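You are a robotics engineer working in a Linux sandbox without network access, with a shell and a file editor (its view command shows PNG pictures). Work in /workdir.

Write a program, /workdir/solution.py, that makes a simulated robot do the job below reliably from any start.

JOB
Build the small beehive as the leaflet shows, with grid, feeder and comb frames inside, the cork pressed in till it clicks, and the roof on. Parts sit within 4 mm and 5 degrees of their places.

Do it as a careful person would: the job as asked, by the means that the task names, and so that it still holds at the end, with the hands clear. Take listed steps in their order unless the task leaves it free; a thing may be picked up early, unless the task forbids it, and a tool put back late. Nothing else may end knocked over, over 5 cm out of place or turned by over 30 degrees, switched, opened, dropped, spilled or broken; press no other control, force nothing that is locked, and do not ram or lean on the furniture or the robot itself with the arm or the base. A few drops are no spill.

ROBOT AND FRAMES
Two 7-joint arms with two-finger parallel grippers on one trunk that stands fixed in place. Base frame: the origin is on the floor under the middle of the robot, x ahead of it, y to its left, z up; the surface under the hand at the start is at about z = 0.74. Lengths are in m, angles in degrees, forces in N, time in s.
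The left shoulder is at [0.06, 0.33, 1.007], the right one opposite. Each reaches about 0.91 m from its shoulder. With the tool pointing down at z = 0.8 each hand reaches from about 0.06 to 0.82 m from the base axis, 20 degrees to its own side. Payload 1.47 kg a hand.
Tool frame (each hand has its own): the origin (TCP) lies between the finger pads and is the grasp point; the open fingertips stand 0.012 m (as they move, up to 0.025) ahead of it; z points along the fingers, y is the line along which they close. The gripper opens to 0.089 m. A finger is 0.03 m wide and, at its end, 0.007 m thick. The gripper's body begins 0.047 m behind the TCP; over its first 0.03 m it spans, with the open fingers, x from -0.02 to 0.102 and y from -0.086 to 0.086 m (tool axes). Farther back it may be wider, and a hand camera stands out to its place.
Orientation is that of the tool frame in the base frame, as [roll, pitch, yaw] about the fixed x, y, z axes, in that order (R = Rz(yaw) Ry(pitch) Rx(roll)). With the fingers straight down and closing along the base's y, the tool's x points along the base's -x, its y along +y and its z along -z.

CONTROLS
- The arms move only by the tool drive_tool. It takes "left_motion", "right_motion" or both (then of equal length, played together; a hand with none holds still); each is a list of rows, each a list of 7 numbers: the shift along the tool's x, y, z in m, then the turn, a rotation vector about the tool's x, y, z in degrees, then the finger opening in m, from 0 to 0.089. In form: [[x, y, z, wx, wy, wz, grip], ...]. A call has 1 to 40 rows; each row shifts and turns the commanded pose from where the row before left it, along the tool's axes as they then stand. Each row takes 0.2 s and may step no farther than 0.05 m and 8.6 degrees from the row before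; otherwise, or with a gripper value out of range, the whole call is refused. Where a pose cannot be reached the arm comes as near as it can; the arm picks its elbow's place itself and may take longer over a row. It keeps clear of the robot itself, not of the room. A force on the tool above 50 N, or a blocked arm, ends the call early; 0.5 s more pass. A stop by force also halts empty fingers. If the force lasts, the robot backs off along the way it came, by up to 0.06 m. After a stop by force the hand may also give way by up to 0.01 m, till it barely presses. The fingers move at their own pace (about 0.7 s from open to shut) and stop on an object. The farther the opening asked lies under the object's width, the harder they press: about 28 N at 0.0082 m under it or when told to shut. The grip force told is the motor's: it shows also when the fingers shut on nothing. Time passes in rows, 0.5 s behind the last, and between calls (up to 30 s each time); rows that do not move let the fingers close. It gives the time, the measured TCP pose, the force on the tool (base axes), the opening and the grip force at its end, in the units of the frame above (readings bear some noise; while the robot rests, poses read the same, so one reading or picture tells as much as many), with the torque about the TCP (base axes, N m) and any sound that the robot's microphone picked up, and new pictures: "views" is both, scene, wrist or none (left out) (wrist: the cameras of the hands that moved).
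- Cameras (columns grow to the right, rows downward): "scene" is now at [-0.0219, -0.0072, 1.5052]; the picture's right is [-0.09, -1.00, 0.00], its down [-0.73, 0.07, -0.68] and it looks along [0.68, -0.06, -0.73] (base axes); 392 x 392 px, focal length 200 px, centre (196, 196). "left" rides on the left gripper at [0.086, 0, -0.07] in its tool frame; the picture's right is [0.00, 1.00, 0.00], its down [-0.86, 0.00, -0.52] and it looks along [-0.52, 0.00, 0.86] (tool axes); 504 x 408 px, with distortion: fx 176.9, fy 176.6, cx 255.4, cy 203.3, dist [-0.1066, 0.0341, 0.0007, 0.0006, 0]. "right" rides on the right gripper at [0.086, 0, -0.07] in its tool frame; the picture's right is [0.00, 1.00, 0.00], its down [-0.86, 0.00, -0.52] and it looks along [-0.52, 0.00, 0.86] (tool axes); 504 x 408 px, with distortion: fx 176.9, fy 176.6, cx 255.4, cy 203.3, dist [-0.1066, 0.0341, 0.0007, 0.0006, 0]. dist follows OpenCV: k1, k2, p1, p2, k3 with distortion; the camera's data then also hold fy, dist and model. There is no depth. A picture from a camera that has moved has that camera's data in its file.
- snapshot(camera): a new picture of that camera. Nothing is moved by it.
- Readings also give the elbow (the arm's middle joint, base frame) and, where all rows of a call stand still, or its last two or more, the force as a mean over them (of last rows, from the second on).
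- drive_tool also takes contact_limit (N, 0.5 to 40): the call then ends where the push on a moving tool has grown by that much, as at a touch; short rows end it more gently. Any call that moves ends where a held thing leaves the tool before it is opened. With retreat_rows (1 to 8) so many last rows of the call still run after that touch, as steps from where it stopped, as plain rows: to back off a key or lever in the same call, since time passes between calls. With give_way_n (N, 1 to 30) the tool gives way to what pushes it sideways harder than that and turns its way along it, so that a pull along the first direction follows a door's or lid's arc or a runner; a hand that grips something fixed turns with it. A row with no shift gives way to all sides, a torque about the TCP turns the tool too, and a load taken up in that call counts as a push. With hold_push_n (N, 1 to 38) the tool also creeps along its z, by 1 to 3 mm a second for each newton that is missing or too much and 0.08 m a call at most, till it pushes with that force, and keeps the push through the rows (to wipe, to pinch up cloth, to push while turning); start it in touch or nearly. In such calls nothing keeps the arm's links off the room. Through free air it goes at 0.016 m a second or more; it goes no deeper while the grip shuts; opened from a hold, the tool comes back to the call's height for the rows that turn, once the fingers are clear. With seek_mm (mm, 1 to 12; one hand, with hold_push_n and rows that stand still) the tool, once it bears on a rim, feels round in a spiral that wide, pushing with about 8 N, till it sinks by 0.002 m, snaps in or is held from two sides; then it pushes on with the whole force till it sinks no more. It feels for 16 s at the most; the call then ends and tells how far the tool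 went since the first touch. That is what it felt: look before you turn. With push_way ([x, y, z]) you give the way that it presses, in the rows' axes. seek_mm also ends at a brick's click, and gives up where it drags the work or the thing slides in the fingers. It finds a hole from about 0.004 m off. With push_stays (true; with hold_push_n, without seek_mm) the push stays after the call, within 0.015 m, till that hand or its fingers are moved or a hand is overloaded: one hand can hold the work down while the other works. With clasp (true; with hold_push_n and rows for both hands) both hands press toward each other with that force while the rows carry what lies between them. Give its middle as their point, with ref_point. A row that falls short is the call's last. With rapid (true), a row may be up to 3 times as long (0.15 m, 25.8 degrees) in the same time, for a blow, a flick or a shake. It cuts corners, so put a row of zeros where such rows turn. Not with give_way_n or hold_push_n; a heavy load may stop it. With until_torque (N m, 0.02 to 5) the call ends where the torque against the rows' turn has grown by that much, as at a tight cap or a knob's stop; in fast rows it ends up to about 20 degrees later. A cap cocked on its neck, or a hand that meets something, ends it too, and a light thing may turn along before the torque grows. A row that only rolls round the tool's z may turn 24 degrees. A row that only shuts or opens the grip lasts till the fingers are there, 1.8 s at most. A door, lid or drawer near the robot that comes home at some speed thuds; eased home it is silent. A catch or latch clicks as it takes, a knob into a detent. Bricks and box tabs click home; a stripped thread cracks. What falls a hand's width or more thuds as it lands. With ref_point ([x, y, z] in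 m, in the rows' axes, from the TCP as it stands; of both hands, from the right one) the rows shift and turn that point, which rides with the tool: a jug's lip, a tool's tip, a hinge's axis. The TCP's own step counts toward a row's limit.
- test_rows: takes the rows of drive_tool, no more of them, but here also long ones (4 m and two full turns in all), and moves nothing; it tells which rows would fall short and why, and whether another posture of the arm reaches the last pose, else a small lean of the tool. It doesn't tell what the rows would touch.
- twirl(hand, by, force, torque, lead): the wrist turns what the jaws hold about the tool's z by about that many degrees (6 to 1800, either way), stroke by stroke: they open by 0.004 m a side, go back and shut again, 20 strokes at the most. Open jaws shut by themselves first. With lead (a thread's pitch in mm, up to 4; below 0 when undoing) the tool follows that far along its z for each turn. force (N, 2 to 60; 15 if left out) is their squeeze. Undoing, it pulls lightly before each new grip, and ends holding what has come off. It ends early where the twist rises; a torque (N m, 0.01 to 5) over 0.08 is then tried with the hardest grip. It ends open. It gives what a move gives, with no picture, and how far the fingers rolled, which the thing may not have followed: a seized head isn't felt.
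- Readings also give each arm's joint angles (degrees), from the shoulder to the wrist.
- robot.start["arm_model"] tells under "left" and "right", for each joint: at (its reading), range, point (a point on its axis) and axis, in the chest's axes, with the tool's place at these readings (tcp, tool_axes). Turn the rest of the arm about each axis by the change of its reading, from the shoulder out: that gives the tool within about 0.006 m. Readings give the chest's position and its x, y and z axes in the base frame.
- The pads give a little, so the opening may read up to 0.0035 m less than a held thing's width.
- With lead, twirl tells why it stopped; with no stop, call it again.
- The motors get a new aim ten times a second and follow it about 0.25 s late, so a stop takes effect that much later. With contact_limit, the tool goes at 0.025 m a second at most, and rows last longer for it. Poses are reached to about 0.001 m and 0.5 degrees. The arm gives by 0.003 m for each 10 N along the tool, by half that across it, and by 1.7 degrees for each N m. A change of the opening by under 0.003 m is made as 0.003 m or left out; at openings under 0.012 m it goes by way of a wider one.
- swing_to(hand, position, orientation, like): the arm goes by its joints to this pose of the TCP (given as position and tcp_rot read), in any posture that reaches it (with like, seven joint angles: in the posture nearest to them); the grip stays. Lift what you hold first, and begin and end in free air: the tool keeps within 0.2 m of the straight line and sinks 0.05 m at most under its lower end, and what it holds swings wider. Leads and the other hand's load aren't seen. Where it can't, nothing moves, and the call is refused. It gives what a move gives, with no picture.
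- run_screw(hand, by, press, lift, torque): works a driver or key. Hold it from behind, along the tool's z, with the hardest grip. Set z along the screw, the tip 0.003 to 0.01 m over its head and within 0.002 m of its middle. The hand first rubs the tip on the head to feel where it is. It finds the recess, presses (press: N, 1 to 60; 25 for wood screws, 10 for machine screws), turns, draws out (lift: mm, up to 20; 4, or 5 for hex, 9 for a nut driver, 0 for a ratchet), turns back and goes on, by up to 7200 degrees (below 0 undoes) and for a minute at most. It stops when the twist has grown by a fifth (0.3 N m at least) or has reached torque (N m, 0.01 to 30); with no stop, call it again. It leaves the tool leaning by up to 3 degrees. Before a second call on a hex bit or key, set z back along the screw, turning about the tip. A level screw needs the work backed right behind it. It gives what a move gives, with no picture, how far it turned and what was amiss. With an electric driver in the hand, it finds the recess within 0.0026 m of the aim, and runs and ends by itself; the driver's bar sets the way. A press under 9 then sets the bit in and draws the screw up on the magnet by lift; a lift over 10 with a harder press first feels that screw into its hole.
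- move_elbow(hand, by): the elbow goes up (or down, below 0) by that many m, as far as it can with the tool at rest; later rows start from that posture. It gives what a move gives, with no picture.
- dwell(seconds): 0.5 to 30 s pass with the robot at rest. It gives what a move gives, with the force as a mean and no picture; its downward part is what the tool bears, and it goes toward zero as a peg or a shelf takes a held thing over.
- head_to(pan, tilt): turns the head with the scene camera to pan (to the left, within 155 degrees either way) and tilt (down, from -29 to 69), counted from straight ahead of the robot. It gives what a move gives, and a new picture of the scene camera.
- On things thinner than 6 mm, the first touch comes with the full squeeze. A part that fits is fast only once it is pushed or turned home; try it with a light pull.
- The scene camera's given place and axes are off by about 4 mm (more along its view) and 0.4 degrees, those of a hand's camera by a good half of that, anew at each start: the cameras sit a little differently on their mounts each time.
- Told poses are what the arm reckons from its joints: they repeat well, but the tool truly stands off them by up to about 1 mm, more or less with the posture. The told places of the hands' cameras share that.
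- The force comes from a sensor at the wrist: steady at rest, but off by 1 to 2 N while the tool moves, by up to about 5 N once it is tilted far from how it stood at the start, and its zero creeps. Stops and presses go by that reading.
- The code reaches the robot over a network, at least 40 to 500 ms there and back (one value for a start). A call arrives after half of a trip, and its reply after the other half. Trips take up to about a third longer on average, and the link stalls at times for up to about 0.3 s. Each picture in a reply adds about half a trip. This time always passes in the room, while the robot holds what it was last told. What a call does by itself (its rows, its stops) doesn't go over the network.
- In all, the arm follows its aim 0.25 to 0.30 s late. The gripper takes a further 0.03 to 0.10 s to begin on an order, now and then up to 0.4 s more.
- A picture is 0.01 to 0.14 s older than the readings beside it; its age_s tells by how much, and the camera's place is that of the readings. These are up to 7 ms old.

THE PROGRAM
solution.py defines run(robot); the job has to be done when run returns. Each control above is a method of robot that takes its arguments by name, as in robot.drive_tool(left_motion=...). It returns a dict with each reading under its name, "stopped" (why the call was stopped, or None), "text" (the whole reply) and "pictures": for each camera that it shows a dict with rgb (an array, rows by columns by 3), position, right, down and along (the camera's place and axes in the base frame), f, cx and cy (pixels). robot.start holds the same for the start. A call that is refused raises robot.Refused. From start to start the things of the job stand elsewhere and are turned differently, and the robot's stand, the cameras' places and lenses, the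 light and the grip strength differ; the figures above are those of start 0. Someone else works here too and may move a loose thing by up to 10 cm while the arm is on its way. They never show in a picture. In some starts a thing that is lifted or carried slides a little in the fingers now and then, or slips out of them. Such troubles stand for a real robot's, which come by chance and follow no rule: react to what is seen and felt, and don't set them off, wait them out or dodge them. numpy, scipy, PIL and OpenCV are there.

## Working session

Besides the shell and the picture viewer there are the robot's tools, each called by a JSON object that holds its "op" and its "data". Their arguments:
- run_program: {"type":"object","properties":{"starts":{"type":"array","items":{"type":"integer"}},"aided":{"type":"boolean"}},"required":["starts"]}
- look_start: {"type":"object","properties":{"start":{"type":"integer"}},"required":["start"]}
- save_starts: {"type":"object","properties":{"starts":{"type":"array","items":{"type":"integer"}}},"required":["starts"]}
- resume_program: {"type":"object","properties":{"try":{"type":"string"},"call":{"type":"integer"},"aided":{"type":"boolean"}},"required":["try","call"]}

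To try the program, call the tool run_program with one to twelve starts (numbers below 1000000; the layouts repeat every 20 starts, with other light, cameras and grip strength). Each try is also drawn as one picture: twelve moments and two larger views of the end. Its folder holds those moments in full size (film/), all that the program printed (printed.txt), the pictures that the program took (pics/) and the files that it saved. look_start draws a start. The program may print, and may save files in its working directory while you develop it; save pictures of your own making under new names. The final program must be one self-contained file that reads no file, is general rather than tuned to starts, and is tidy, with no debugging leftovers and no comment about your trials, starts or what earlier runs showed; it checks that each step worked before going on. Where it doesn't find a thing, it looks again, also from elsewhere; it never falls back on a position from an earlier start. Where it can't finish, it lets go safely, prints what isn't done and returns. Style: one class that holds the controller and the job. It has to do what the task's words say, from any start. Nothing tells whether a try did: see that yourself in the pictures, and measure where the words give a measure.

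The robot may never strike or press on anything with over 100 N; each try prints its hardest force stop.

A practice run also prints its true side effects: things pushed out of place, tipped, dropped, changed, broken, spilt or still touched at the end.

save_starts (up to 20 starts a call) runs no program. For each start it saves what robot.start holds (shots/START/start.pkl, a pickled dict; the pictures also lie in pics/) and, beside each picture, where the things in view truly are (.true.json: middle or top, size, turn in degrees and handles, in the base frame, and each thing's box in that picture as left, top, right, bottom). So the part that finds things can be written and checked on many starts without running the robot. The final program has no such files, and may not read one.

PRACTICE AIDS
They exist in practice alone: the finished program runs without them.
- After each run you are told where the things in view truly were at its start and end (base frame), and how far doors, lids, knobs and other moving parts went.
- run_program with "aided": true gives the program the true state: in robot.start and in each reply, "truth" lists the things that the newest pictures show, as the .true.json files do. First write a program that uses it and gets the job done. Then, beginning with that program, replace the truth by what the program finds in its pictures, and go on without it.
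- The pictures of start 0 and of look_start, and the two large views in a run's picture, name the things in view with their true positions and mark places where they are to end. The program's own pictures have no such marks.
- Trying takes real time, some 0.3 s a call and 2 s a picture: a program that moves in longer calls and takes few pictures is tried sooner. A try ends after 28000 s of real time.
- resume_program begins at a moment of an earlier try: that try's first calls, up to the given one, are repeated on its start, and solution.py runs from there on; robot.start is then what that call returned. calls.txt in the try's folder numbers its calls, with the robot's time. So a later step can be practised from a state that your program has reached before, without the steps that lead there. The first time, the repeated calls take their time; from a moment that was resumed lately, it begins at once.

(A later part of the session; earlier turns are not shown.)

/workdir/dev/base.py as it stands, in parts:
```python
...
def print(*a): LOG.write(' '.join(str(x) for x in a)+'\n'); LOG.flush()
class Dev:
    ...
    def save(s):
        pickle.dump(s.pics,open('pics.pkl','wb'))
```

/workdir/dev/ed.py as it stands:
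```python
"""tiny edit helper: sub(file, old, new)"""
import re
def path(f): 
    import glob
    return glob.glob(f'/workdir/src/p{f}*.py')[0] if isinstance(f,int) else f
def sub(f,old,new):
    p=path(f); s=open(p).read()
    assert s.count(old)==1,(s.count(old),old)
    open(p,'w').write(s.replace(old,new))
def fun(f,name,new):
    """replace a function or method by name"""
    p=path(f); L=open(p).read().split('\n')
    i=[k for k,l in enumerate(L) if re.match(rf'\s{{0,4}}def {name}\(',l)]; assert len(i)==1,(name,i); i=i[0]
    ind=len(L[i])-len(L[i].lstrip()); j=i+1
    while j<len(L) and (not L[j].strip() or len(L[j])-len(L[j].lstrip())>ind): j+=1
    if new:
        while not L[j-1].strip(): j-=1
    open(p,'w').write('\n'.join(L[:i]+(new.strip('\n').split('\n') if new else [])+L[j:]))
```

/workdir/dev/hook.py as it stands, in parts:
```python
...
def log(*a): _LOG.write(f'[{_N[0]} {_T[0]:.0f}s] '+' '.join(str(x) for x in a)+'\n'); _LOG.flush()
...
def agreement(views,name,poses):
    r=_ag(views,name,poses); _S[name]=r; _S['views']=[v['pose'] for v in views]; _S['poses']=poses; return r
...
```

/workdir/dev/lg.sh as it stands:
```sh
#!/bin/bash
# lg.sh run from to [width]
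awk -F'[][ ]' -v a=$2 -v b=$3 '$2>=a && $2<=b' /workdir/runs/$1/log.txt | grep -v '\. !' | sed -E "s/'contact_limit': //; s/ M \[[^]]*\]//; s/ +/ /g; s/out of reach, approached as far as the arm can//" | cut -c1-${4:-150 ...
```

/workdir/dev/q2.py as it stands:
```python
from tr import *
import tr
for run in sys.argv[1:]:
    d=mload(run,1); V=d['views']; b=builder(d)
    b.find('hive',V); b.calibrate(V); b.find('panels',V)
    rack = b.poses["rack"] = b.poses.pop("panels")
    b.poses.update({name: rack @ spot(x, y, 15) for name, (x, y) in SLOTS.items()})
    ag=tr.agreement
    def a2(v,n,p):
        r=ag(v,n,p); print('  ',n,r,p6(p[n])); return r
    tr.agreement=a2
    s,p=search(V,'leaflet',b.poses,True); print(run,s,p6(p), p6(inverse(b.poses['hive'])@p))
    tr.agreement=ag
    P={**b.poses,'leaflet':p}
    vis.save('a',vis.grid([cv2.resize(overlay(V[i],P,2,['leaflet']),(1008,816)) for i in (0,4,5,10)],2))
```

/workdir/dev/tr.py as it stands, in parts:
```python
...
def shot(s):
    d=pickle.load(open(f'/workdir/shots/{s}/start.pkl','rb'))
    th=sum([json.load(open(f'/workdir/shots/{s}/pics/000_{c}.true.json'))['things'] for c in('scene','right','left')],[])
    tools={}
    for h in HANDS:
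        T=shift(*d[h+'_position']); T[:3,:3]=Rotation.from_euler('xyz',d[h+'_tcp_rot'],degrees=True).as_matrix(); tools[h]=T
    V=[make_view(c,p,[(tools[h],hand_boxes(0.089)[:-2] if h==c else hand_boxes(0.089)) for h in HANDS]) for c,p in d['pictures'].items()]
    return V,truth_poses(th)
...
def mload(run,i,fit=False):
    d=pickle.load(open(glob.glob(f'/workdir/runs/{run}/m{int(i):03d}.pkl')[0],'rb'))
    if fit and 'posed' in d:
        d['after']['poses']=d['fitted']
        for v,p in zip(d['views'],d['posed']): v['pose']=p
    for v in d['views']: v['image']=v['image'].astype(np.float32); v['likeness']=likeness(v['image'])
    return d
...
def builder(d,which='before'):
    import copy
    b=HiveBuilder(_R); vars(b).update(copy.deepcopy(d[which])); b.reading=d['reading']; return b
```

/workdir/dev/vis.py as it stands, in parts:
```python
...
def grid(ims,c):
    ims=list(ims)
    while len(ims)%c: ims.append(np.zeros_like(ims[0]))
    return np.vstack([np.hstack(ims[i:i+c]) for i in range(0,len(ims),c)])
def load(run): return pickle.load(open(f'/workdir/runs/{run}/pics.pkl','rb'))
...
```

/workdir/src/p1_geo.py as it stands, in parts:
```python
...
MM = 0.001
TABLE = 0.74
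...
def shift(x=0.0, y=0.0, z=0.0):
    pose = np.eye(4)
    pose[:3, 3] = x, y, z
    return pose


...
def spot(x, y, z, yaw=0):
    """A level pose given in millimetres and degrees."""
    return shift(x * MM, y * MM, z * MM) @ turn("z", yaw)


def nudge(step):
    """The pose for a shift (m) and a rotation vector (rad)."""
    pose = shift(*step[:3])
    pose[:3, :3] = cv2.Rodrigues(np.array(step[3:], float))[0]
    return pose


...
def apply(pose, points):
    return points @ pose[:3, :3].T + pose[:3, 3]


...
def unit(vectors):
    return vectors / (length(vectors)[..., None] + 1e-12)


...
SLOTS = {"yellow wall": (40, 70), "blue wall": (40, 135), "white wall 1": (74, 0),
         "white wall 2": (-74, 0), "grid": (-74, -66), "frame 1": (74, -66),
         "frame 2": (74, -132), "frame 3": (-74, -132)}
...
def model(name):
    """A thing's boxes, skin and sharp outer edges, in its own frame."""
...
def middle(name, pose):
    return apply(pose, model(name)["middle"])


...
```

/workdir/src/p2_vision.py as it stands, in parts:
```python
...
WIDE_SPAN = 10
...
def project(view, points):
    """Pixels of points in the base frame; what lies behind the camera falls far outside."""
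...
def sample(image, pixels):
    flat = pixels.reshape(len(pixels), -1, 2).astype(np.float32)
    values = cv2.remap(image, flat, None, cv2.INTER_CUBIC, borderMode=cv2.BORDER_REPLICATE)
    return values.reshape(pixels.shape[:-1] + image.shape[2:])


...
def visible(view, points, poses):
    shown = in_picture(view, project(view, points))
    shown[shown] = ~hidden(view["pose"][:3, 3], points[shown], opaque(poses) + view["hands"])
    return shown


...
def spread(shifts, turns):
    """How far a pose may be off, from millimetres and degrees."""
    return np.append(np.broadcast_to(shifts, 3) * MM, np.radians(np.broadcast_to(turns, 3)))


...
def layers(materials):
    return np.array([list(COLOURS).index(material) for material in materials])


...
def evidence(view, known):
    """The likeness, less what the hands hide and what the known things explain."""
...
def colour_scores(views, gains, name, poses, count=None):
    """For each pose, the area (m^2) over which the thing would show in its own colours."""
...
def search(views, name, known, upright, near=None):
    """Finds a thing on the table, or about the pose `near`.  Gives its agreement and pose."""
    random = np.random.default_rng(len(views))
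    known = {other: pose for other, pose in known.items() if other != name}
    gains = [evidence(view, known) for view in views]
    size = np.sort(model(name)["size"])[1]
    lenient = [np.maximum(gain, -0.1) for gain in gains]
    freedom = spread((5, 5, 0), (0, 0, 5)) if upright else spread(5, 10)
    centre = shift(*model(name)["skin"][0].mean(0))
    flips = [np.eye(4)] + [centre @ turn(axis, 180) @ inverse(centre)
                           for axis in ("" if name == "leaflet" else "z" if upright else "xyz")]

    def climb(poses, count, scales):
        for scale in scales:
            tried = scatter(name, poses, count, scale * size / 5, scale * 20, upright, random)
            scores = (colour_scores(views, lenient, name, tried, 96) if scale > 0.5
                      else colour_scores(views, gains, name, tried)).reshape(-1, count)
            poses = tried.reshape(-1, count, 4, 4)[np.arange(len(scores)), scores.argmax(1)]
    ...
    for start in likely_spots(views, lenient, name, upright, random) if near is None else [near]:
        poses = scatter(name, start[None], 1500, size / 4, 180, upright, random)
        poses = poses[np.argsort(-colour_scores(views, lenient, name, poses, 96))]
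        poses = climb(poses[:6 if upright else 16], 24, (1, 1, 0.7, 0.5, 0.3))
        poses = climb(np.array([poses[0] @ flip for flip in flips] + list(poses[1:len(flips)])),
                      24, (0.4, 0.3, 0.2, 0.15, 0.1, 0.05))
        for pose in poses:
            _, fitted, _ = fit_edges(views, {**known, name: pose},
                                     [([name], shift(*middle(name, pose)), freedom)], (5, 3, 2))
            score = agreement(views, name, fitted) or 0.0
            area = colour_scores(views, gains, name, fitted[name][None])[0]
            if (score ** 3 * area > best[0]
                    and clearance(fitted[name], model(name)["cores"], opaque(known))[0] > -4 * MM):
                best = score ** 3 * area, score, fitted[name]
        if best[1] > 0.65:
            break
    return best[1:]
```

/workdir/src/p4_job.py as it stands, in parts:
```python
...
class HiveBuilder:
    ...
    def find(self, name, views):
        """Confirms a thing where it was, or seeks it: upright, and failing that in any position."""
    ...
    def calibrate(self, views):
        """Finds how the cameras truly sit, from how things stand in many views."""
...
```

View /workdir/view/a.png

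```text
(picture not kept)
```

```bash
cd /workdir && ls runs | tail -8 && du -sh runs && df -h /workdir | tail -1 && cat dev/b1.py && ls runs/014_start4 | head -100 | tr '\n' ' '
```

```text
012_start1
012_start2
012_start8
013_start1
014_start1
014_start2
014_start4
014_start8
1.7G	runs
/dev/vda        252G  3.2G   79G   4% /
"""replay the sights of a run with the present vision; compare with truth"""
from tr import *
import tr,re,os
_ag=tr.agreement; S={}
def ag(v,n,p): S[n]=_ag(v,n,p); S['v']=v; return S[n]
tr.agreement=ag
IMS=[]
def recal(run):
    st=pickle.load(open(sorted(glob.glob(f'../runs/{run}/state*'),key=lambda s:int(re.findall(r'\d+',s)[-1]))[0],'rb'))
    L=open(f'../runs/{run}/log.txt').read().split('STEP')[0]; i=re.findall(r'find m(\d+)',L)[-1]
    d=mload(run,i); b=builder(d); old=d['before']['mounts']; b.poses=st['poses']; b.mounts=st['mounts']
    V=[{**v,'pose':v['pose']@inverse(old[v['camera']])@b.mounts[v['camera']]} for v in d['views']]
    t=time.time(); b.calibrate(V); os.environ.get('C') and print(run,*[p6(inverse(st['mounts'][c])@b.mounts[c]) for c in HANDS],'total',*[p6(b.mounts[c]) for c in HANDS],round(time.time()-t,1)); return b.mounts
def tru(b,d,n):
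    th=d['reading'].get('truth') or []; H=[t for t in th if t['name']=='hive floor']; P=[t for t in th if NAMES.get(t['name'])==kind(n)]
    if not H or not P: return np.full(3,np.nan)
    t=min(P,key=lambda t:length(np.array(t['centre'])-middle(n,b.poses[n])))
    e=(middle(n,b.poses[n])-np.array(t['centre']))-(middle('hive',b.poses['hive'])-np.array(H[0]['centre']))*[1,1,0]
    return e@b.poses[n][:3,:3]/MM
if __name__=='__main__':
  for run in sys.argv[1:]:
    M=recal(run); L=open(f'../runs/{run}/log.txt').read(); last=None; E=[]
    def flush():
        if E: A=np.array(E); print(f'  {last:12s} m{int(A[0,0])} n{len(A)} first',A[0,1:4].round(1),'max',np.nanmax(np.abs(A[:,1:4]),0).round(1),f'@{int(A[np.nanargmax(length(A[:,1:4])+0),0]) if np.isfinite(A[:,1]).any() else 0}','ag',A[:,4:6].min(0).round(2),'inhand',A[0,6:12].round(1),'range',np.ptp(A[:,6:12],axis=0).round(1),f'{A[:,12].mean():.1f}s')
        E.clear()
    for i,c,n,rest in re.findall(r' m(\d+) (lr|rl|ls|rs) \| ([a-z ]+\d?) [01]\.\d\d \([^)]*\) \| hive ([^|\n]*)\n',L):
        if os.environ.get('V','') not in n: continue
        d=mload(run,i); b=builder(d)
        if not b.held: continue
        (h,(nm,ih,w)),=b.held.items()
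        if nm!=n: continue
        if n!=last: flush(); ih0=ih; hv=b.poses['hive']; last=n
        else: ih=IH
        if len(E)>=int(os.environ.get('K',12)): continue
        T=hv@inverse(b.poses['hive'])
        for k in ['hive']+b.built: b.poses[k]=T@b.poses[k]
        b.held[h]=n,ih,w; b.poses[n]=b.tool(h)@ih
        V=[{**v,'pose':v['pose']@inverse(b.mounts[v['camera']])@M[v['camera']]} for v in d['views']]
        t=time.time(); b.measure(['hive',n],V,level=0.3); t=time.time()-t
        IH=b.held[h][1]; hv=b.poses['hive']
        E.append([int(i),*tru(b,d,n),S[n] or 0,S['hive'] or 0,*p6(inverse(ih0)@IH),t])
        for a in os.environ.get('SHOW','').split():
            j,k,f=map(int,a.split(':'))
            if j==int(i): IMS.append(overlay(S['v'][k],b.poses,f,[os.environ.get('O',n)],(800,600))); vis.save('a',vis.grid(IMS,min(2,len(IMS))))
        if os.environ.get('V') and os.environ['V'] in n: print('     ',np.round(E[-1],2),'h',round((b.poses[n][2,3]-TABLE)/MM))
    flush()
calls.txt film film.png log.txt m001.pkl m002.pkl m003.pkl m004.pkl m005.pkl m006.pkl m007.pkl m008.pkl m009.pkl m010.pkl m011.pkl m012.pkl m013.pkl m014.pkl m015.pkl m016.pkl m017.pkl m018.pkl m019.pkl m020.pkl m021.pkl m022.pkl m023.pkl m024.pkl m025.pkl m026.pkl m027.pkl m028.pkl m029.pkl m030.pkl m031.pkl m032.pkl m033.pkl m034.pkl m035.pkl m036.pkl m037.pkl m038.pkl m039.pkl m040.pkl m041.pkl m042.pkl m043.pkl m044.pkl m045.pkl m046.pkl m047.pkl m048.pkl m049.pkl m050.pkl m051.pkl m052.pkl m053.pkl m054.pkl m055.pkl m056.pkl m057.pkl pics printed.txt solution.py state122.pkl state152.pkl state182.pkl state213.pkl state243.pkl state28.pkl state56.pkl state92.pkl 
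```

```bash
cd /workdir/dev && export OMP_NUM_THREADS=1 OPENBLAS_NUM_THREADS=1 && rm -rf src_bak3 && cp -r ../src src_bak3 && PYTHONPATH=. python3 - <<'E'
from ed import *
sub(2,'''    freedom = spread((5, 5, 0), (0, 0, 5)) if upright else spread(5, 10)
''','''    stray = max(5, size / MM / 12)
    freedom = spread((stray, stray, 0), (0, 0, 5)) if upright else spread(stray, 10)
''')
sub(2,'''                                     [([name], shift(*middle(name, pose)), freedom)], (5, 3, 2))''','''                                     [([name], shift(*middle(name, pose)), freedom)], spans)''')
sub(2,'''    centre = shift(*model(name)["skin"][0].mean(0))
''','''    spans = (3 * WIDE_SPAN, WIDE_SPAN, 3, 2) if size > 0.12 else (5, 3, 2)
    centre = shift(*model(name)["skin"][0].mean(0))
''')
E
time python3 q2.py 014_start2 014_start1 014_start4 014_start8
```

```text
   leaflet 0.7341389728096677 [856.4 -10.1 740.  -23.7  23.2 -86.7]
014_start2 0.7341389728096677 [856.4 -10.1 740.  -23.7  23.2 -86.7] [-75.5 121.9   0.  -30.   -1.2   4.4]
   leaflet 0.9798449612403101 [712.8 -87.5 740.  -23.8  23.  -85.7]
014_start1 0.9798449612403101 [712.8 -87.5 740.  -23.8  23.  -85.7] [-69.5 157.9   0.  -29.8  -4.7  17.6]
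   leaflet 0.9848484848484849 [838.3 -98.8 740.  -23.4  23.8 -88.7]
014_start4 0.9848484848484849 [838.3 -98.8 740.  -23.4  23.8 -88.7] [252.8  -7.    0.  -24.   22.6 -84.5]
   leaflet 0.9755102040816327 [812.4 -65.9 740.  -23.7  23.2 -86.5]
014_start8 0.9755102040816327 [812.4 -65.9 740.  -23.7  23.2 -86.5] [  43.8 -202.3    0.    -4.8  -43.4  162.1]
real	0m50.812s
user	0m49.751s
sys	0m1.656s
```

```bash
cd /workdir/dev && export OMP_NUM_THREADS=1 OPENBLAS_NUM_THREADS=1 && PYTHONPATH=. python3 - <<'E'
from ed import *
sub(2,'''    stray = max(5, size / MM / 12)
''','''    stray = max(5, size ** 2 / MM / 2)
''')
sub(2,'''(3 * WIDE_SPAN, WIDE_SPAN, 3, 2) if size > 0.12''','''(3 * WIDE_SPAN, 2 * WIDE_SPAN, 3, 2) if size > 0.12''')
E
time python3 q2.py 014_start2 014_start1 014_start4 014_start8 012_start2 012_start1 012_start8
```

```text
   leaflet 0.6420118343195266 [856.2  -6.4 740.  -23.6  23.4 -87.3]
   leaflet 0.4689922480620155 [1086.5  -45.4  740.   -23.8   23.1  -86.1]
   leaflet 0.7343283582089553 [856.4  -9.2 740.  -23.7  23.2 -86.7]
014_start2 0.7343283582089553 [856.4  -9.2 740.  -23.7  23.2 -86.7] [-76.4 121.9   0.  -30.   -1.2   4.5]
   leaflet 0.9798449612403101 [712.8 -87.5 740.  -23.8  23.  -85.7]
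014_start1 0.9798449612403101 [712.8 -87.5 740.  -23.8  23.  -85.7] [-69.5 157.9   0.  -29.8  -4.7  17.6]
   leaflet 0.9848484848484849 [838.3 -98.8 740.  -23.4  23.8 -88.7]
014_start4 0.9848484848484849 [838.3 -98.8 740.  -23.4  23.8 -88.7] [252.8  -7.    0.  -24.   22.6 -84.5]
   leaflet 0.9755102040816327 [812.4 -65.9 740.  -23.7  23.2 -86.5]
014_start8 0.9755102040816327 [812.4 -65.9 740.  -23.7  23.2 -86.5] [  43.8 -202.3    0.    -4.8  -43.4  162.1]
   leaflet 0.6688524590163935 [856.   -5.4 740.  -23.7  23.2 -86.5]
012_start2 0.6688524590163935 [856.   -5.4 740.  -23.7  23.2 -86.5] [-79.  121.7   0.  -30.   -1.2   4.5]Traceback (most recent call last):
  File "/workdir/dev/q2.py", line 15, in <module>
    vis.save('a',vis.grid([cv2.resize(overlay(V[i],P,2,['leaflet']),(1008,816)) for i in (0,4,5,10)],2))
                                              ~^^^
IndexError: list index out of range

real	1m16.077s
user	1m15.244s
sys	0m1.851s
```

```bash
cd /workdir/dev && ./lg.sh 014_start4 130 145 220; grep -n "^138\|^ *138" ../runs/014_start4/calls.txt | cut -c1-600; sed -n 1,3p ../runs/014_start4/calls.txt | cut -c1-300
```

```text
[130 277s] . drive l 7 [0.6091, 0.2845, 0.884] F [0.4, -0.2, -0.6] w 0.0175
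[131 277s] m19 l | white wall 2 1.00 (-0.1 0.2 0.0 0.0 0.0 0.1) 
[132 280s] . drive l 3 {6} [0.6102, 0.2849, 0.8338] F [0.5, -0.2, -0.3] w 0.0175
[133 281s] . drive l 1 [0.6094, 0.2848, 0.8337] F [-1.1, -0.5, -0.2] w 0.008
[133 281s] took white wall 2 w 0.008 force 27.9
[134 282s] . drive l 1 {15} [0.6098, 0.2848, 0.8491] F [0.3, -0.3, -0.9] w 0.008
[135 284s] . drive l 10 [0.6094, 0.2858, 1.0595] F [0.2, -0.1, -1.2] w 0.008
[135 284s] plan white wall 2 0.0 left w8 lean0 (-0.0 0.0 78.8 0.0 180.0 0.0)
[136 288s] . swing l 0 [0.4855, -0.0654, 1.061] F [0.6, -0.1, -0.6] w 0.008
[137 291s] . drive l 10 [0.4852, -0.0643, 0.9811] F [0.2, 0.0, -1.0] w 0.008
[138 295s] . swing r 0 [0.3042, -0.0909, 1.0604] F [0.4, 0.5, 0.2] w 0.0889
[138 295s] ! the right upper arm leant on something, up to 16 N / stops so far: 1 / stopped (right hand): the arm was blocked (upper arm on something outside); the commanded pose is now the measured one ['the right upper
[139 297s] . drive r 10 [0.3017, -0.088, 1.0449] F [0.2, 0.2, 0.9] w 0.0889
[140 297s] test every row is in reach
[142 297s] m20 lr | white wall 2 0.83 (1.7 0.0 0.5 0.0 -0.5 0.0) | hive 0.85 (-0.5 -0.3 0.0 0.0 0.0 0.1) 
[143 300s] . drive l 5 {5} [0.4846, -0.0664, 0.9595] F [0.0, -0.4, -0.9] w 0.008
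[144 301s] . drive l 1 {5} [0.4846, -0.0661, 0.9576] F [0.5, -0.1, -0.7] w 0.008
[145 309s] . drive l 36 {6} [0.485, -0.0683, 0.8337] F [0.1, -0.2, 0.0] w 0.008
[145 309s] lower white wall 2 from (0.3 0.2 124.3 0.0 -0.0 0.3) to (-1.9 -0.4 0.4 -0.0 -0.0 -0.2) F [0.1, -0.2, 0.0]
[145 309s] felt white wall 2 True (-1.9 -0.4 0.4 -0.0 -0.0 -0.2) truth [ 3.3 0.7 148. ] yaw -1 tilt 0
138:138 294.6 s swing_to
1 4.3 s swing_to
2 8.6 s swing_to
3 9.8 s head_to
```

```bash
cd /workdir/dev && export OMP_NUM_THREADS=1 OPENBLAS_NUM_THREADS=1 && cat > q3.py <<'E'
from tr import *
d=mload('014_start2',1); V=d['views']; b=builder(d)
b.find('hive',V); b.calibrate(V); b.find('panels',V)
rack = b.poses["rack"] = b.poses.pop("panels")
b.poses.update({name: rack @ spot(x, y, 15) for name, (x, y) in SLOTS.items()})
p=nudge([.8564,-.009,.74,*np.radians([-23.7,23.2,-86.7])])
G=[evidence(v,b.poses) for v in V]
for dx in range(-40,160,20):
    q=p@shift(dx*MM)
    print(dx,np.round([colour_scores([v],[g],'leaflet',q[None])[0]*1000 for v,g in zip(V,G)]).astype(int), round(agreement(V,'leaflet',{**b.poses,'leaflet':q}),2))
L=layers(['white'])[0]
vis.save('a',vis.grid([cv2.resize(np.dstack([((G[i][L].astype(np.float32)+1)*127).astype(np.uint8)]*3),(504,408)) for i in (0,4,5,7,9,10)],3))
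E
python3 q3.py; ls ../runs/014_start4/film | head -20
```

```text
-40 [70 -4  0 -6  4 23  7  1  1 11 22] 0.54
-20 [67 -4  3 -6  3 18  8 -1  0 13 19] 0.59
0 [80 -2  6 -6  2 16 12  6  4 17 26] 0.72
20 [89  0  8 -6  6 22 19  9  7 18 25] 0.57
40 [84 -1  7 -1 10 25 10  4  4 20 24] 0.6
60 [81 -1  6  0  2 22 11  1  1 12 18] 0.58
80 [89 -2  5  3  1 33 12  0  1 19 14] 0.62
100 [90 -1  7  2  2 24  9  5  2 10 23] 0.72
120 [98  0  7  0 14 25 14  9  4 18 15] 0.65
140 [81  1  6  0  3 17 13  6  5 14 15] 0.61
00_0s.png
01_26s.png
02_111s.png
03_166s.png
04_239s.png
05_369s.png
06_515s.png
07_705s.png
08_780s.png
09_854s.png
10_954s.png
11_1016s.png
```

View /workdir/view/a.png

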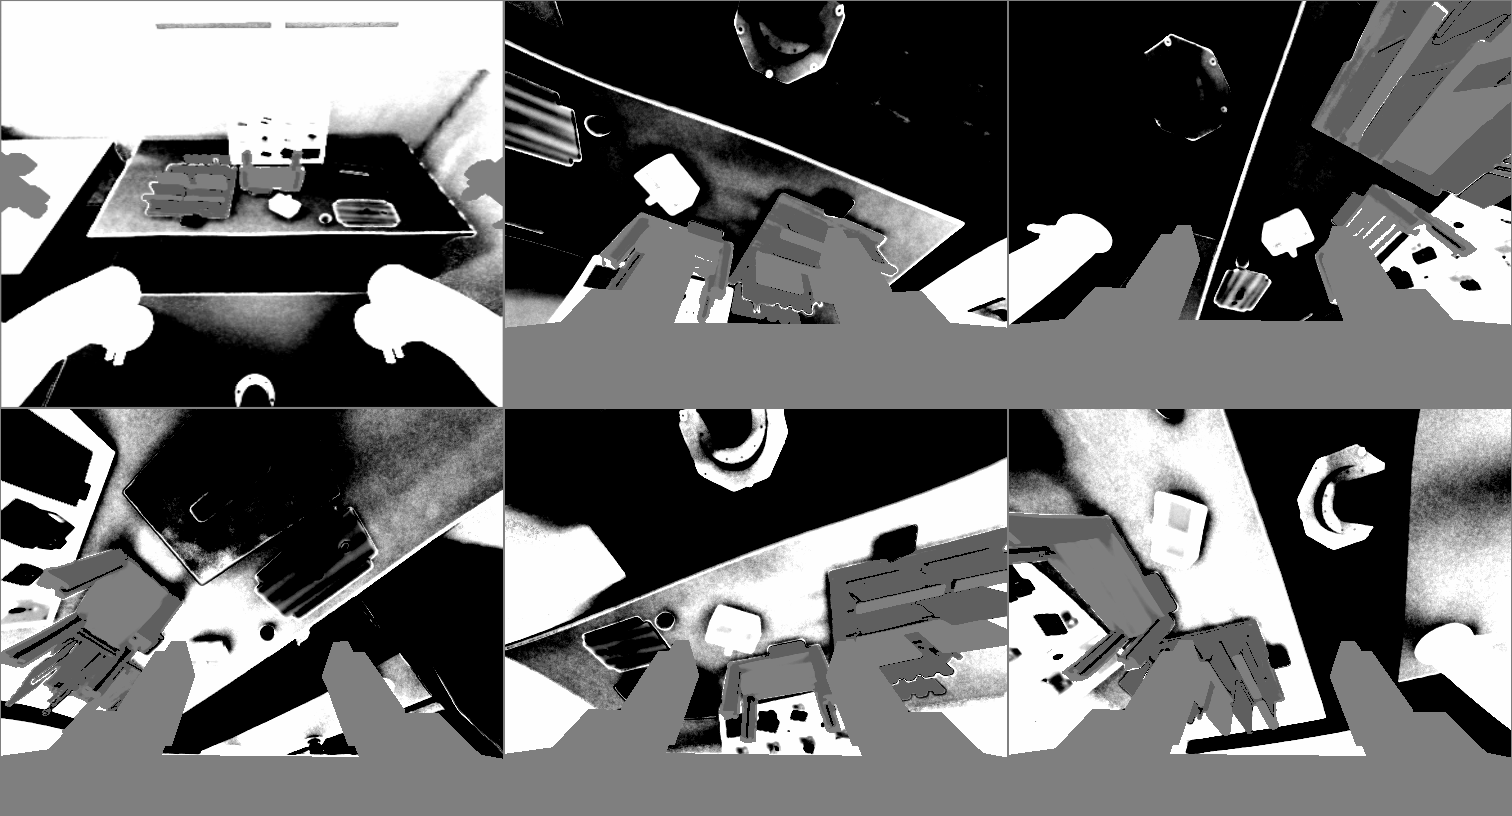

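```bash
cd /workdir/dev && export OMP_NUM_THREADS=1 OPENBLAS_NUM_THREADS=1 && cat col3.py | head -40; cat > q4.py <<'E'
from tr import *
def tabcol(V):
    grid=np.stack(np.meshgrid(np.arange(0.42,0.8,0.01),np.arange(-0.6,0.6,0.01),[TABLE]),axis=-1).reshape(-1,3)
    L=np.vstack([np.log(np.maximum(sample(v['image'],project(v,grid[visible(v,grid,{})])),0)+12) for v in V if visible(v,grid,{}).any()])
    c=np.array([4.0,4.04,4.01])
    for w in (0.5,0.3,0.2,0.2):
        d=L-c; k=np.exp(-(d.mean(1)/w)**2/2-d.var(1)/(w/5)**2/2); c=k@L/k.sum()
    return np.round([c[0]-c[1],c[1]-c[2],c.max()],2)
for run in ['014_start1','014_start2','014_start4','014_start8']:
    V=mload(run,1)['views']
    for c in ('scene','left','right'):
        W=[v for v in V if v['camera']==c]; print(run,c,tabcol(W),*[tabcol([v]) for v in W[:5] if c!='scene'])
for s in range(0,20,2):
    V,T=shot(s); print(s,*[(v['camera'],*tabcol([v]).tolist()) for v in V])
E
python3 q4.py
```

```text
from tr import *
D=pickle.load(open('cols.pkl','rb'))
def feat(p):
    l=np.log(p+12.); return np.stack([l[...,0]-l[...,1],l[...,1]-l[...,2],l.max(-1)],-1)
ims=[]
for m,L in D.items():
    F=feat(np.vstack([x[2] for x in L])); med=np.median(F,0)
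    print(m,len(L),med.round(2),(1.48*np.median(abs(F-med),0)).round(2))
    im=np.full((250,500,3),255,np.uint8); px=np.vstack([x[2] for x in L]).astype(np.uint8)
    im[:,80]=200; im[170,:250]=200; im[:,250]=0; im[-1]=0; im[:,-1]=0; im[170,250:]=200
    im[np.clip(170-F[:,1]*80,0,249).astype(int),np.clip(80+F[:,0]*80,0,249).astype(int)]=px*0.8
    im[np.clip(170-F[:,1]*80,0,249).astype(int),np.clip(250+(F[:,2]-2.5)*80,250,499).astype(int)]=px*0.8
    cv2.putText(im,m,(5,20),0,0.7,(0,0,0),2); ims.append(im)
vis.save('a',vis.grid(ims,3))
014_start1 scene [-0.11 -0.    4.06]
014_start1 left [-0.1  -0.01  4.48] [-0.11 -0.01  4.52] [-0.1  -0.01  4.49] [-0.1  -0.01  4.46] [-0.1  -0.01  4.47] [-0.1  -0.01  4.43]
014_start1 right [-0.1   0.01  4.35] [-0.1   0.01  4.38] [-0.1   0.01  4.41] [-0.1   0.02  4.27] [-0.1   0.01  4.28] [-0.09  0.01  4.37]
014_start2 scene [-0.04  0.01  4.52]
014_start2 left [-0.07 -0.    4.42] [-0.07  0.    4.4 ] [-0.07  0.    4.45] [-0.06 -0.    4.44] [-0.07 -0.    4.51] [-0.07  0.    4.27]
014_start2 right [0.03 0.06 4.56] [0.03 0.06 4.51] [0.04 0.06 4.61] [0.03 0.06 4.47] [0.03 0.06 4.5 ] [0.04 0.06 4.66]
014_start4 scene [0.01 0.02 4.05]
014_start4 left [0.05 0.05 4.22] [0.05 0.05 4.21] [0.05 0.05 4.32] [0.05 0.05 4.4 ] [0.05 0.05 4.22] [0.04 0.06 4.07]
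014_start4 right [-0.    0.03  4.15] [-0.01  0.03  4.15] [0.   0.03 4.15] [-0.    0.03  4.07] [-0.    0.03  4.13] [0.01 0.03 4.26]
014_start8 scene [-0.07  0.02  4.16]
014_start8 left [-0.06  0.03  4.42] [-0.07  0.03  4.5 ] [-0.06  0.03  4.42] [-0.06  0.03  4.46] [-0.06  0.03  4.45] [-0.07  0.04  4.24]
014_start8 right [-0.11  0.01  4.19] [-0.11  0.01  4.28] [-0.1   0.    4.19] [-0.11  0.01  4.09] [-0.11  0.01  4.11] [-0.1   0.    4.29]
0 ('scene', 0.03, 0.11, 3.83) ('right', 0.0, 0.09, 4.04) ('left', -0.04, 0.06, 4.17)
2 ('scene', -0.04, 0.01, 4.35) ('right', 0.03, 0.06, 4.51) ('left', -0.07, -0.0, 4.41)
4 ('scene', 0.01, 0.02, 3.9) ('right', -0.0, 0.03, 4.15) ('left', 0.05, 0.05, 4.16)
6 ('scene', -0.06, 0.02, 3.94) ('right', 0.01, 0.05, 4.1) ('left', -0.0, 0.04, 4.15)
8 ('scene', -0.07, 0.02, 3.98) ('right', -0.11, 0.01, 4.26) ('left', -0.06, 0.03, 4.48)
10 ('scene', -0.0, 0.04, 3.71) ('right', -0.05, 0.03, 3.98) ('left', -0.03, 0.04, 4.17)
12 ('scene', -0.03, 0.03, 4.0) ('right', -0.04, 0.04, 4.4) ('left', -0.03, 0.03, 4.37)
14 ('scene', -0.02, 0.04, 4.07) ('right', 0.0, 0.06, 4.42) ('left', -0.02, 0.03, 4.4)
16 ('scene', -0.06, 0.01, 3.94) ('right', -0.07, -0.01, 4.25) ('left', -0.05, -0.0, 4.11)
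18 ('scene', 0.01, 0.03, 4.04) ('right', -0.02, 0.01, 4.09) ('left', -0.02, 0.01, 4.24)
```

```bash
cd /workdir/dev && export OMP_NUM_THREADS=1 OPENBLAS_NUM_THREADS=1 && cat > q5.py <<'E'
from tr import *
import re
def cast(v):
    grid=np.stack(np.meshgrid(np.arange(0.42,0.8,0.01),np.arange(-0.6,0.6,0.01),[TABLE]),axis=-1).reshape(-1,3)
    L=np.log(np.maximum(sample(v['image'],project(v,grid[visible(v,grid,{})])),1))
    c=np.array([4.0,4.04,4.01])
    for w in (0.5,0.3,0.2,0.2):
        d=L-c; k=np.exp(-(d.mean(1)/w)**2/2-d.var(1)/(w/5)**2/2); c=k@L/k.sum()
    return c
D={}
def add(v,P,c,tag,names):
    for n in names:
        if n in('leaflet','panels') or n not in P: continue
        m=model(n); pts,nr,own,_=m['skin']; p=apply(P[n],pts+0.3*MM*nr)
        facing=(unit(v['pose'][:3,3]-p)*(nr@P[n][:3,:3].T)).sum(1); s=(facing>0.3)&visible(v,p,P)
        if not s.any(): continue
        u=project(v,p[s]); px=np.array([sample(v['image'],u+o) for o in ((0,0),(1.5,0),(-1.5,0),(0,1.5),(0,-1.5))])
        ok=np.ptp(px,axis=0).max(1)<(90 if n=='grid' else 35)
        for mat in set(m['materials']):
            k=ok&(m['materials'][own[s]]==mat)
            if k.any(): D.setdefault(mat,[]).append((tag,c,px[0][k][:40]))
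for s in range(20):
    V,T=shot(s); C={v['camera']:cast(v) for v in V}
    for v in V:
        add(v,T,C[v['camera']],s,[n for n in T if n not in('rack','hive','gate')])
        r=np.random.default_rng(0)
        g=np.c_[r.uniform(.45,.8,300),r.uniform(-.5,.5,300),np.full(300,TABLE+.002)]; k=visible(v,g,T)
        if k.any(): D.setdefault('table_',[]).append((s,C[v['camera']],sample(v['image'],project(v,g[k]))))
        if v['camera']=='scene':
            g=np.c_[np.full(100,1.25),r.uniform(.3,.7,100)*r.choice([-1,1],100)-.1,r.uniform(.76,.95,100)]; D.setdefault('plaster',[]).append((s,C['scene'],sample(v['image'],project(v,g))))
        else:
            g=np.c_[r.uniform(.2,.3,100),r.uniform(-.5,.5,100),np.zeros(100)]; k=visible(v,g,{})
            if k.any(): D.setdefault('tiles',[]).append((s,C[v['camera']],sample(v['image'],project(v,g[k]))))
    for run in glob.glob(f'../runs/01[14]_start{s}'):
        for f in sorted(glob.glob(run+'/m*.pkl'))[:40:2]:
            d=pickle.load(open(f,'rb'))
            if len(d['views'])>3: continue
            for i,v in enumerate(d['views']):
                v['image']=v['image'].astype(np.float32)
                if 'posed' in d: v['pose']=d['posed'][i]
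                add(v,d['after']['poses'],C[v['camera']],100+s,list(d['after']['poses']))
pickle.dump(D,open('cols2.pkl','wb'))
E
time python3 q5.py; cat > q6.py <<'E'
from tr import *
D=pickle.load(open('cols2.pkl','rb'))
def feat(p):
    l=np.log(np.maximum(p,0)+12.); return np.stack([l[...,0]-l[...,1],l[...,1]-l[...,2],l.max(-1)],-1)
ref=np.mean([x[1] for x in D['table_']],0); print(ref,np.exp(ref))
ims=[]
for m,L in sorted(D.items()):
    out=f'{m:8s}'
    for a,bb in ((0,0),(1,0.6)):
        px=np.vstack([x[2]*np.exp(-a*(x[1]-ref-(x[1]-ref).mean())-bb*(x[1]-ref).mean()) for x in L]); F=feat(px); q=np.percentile(F,[7,50,93],axis=0)
        out+=f' | {q[1].round(2)} {((q[2]-q[0])/3).round(2)}'
    print(out)
    im=np.full((250,500,3),255,np.uint8); px=np.clip(px,0,255)
    im[:,80]=200; im[170,:250]=200; im[:,250]=0; im[-1]=0; im[:,-1]=0; im[170,250:]=200
    im[np.clip(170-F[:,1]*80,0,249).astype(int),np.clip(80+F[:,0]*80,0,249).astype(int)]=px*0.8
    im[np.clip(170-F[:,1]*80,0,249).astype(int),np.clip(250+(F[:,2]-2.5)*70,250,499).astype(int)]=px*0.8
    cv2.putText(im,m,(5,20),0,0.7,(0,0,0),2); ims.append(im)
vis.save('a',vis.grid(ims,4))
E
python3 q6.py
```

```text
[3.97231968 4.02003977 3.98696879] [53.10758074 55.70332085 53.89128547]
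blue     | [-0.37 -0.25  4.35] [0.15 0.11 0.48] | [-0.36 -0.26  4.36] [0.15 0.12 0.45]
comb     | [0.45 1.14 4.7 ] [0.09 0.23 0.36] | [0.45 1.14 4.73] [0.08 0.23 0.31]
cork     | [0.33 0.45 5.01] [0.1  0.13 0.55] | [0.34 0.45 5.02] [0.09 0.12 0.53]
green    | [-0.58  0.63  4.3 ] [0.22 0.26 0.7 ] | [-0.61  0.64  4.35] [0.23 0.26 0.69]
lath     | [0.12 0.29 5.4 ] [0.13 0.17 0.43] | [0.11 0.29 5.37] [0.11 0.17 0.41]
metal    | [0.31 0.69 4.47] [0.07 0.19 0.35] | [0.29 0.7  4.44] [0.05 0.18 0.32]
pine     | [0.19 0.43 4.96] [0.09 0.12 0.55] | [0.21 0.43 4.93] [0.07 0.11 0.52]
plaster  | [-0.02  0.1   5.06] [0.04 0.07 0.3 ] | [-0.03  0.08  5.09] [0.04 0.07 0.29]
ply      | [0.23 0.47 5.35] [0.06 0.06 0.13] | [0.23 0.47 5.33] [0.05 0.05 0.09]
red      | [1.11 0.26 4.56] [0.31 0.13 0.5 ] | [1.11 0.26 4.55] [0.32 0.13 0.49]
roofing  | [-0.31  0.52  4.55] [0.08 0.12 0.49] | [-0.31  0.52  4.6 ] [0.07 0.12 0.46]
table_   | [-0.02  0.04  4.25] [0.09 0.13 0.48] | [-0.03  0.04  4.23] [0.08 0.12 0.46]
tiles    | [0.12 0.19 4.65] [0.19 0.13 0.33] | [0.08 0.21 4.57] [0.17 0.12 0.3 ]
walnut   | [0.29 0.29 4.68] [0.08 0.08 0.54] | [0.29 0.29 4.67] [0.07 0.08 0.53]
white    | [0.09 0.18 5.  ] [0.07 0.08 0.33] | [0.08 0.18 4.99] [0.06 0.07 0.32]
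yellow   | [0.29 1.07 5.03] [0.07 0.14 0.33] | [0.29 1.07 5.02] [0.05 0.15 0.31]
real	0m6.568s
user	0m6.227s
sys	0m0.241s
```

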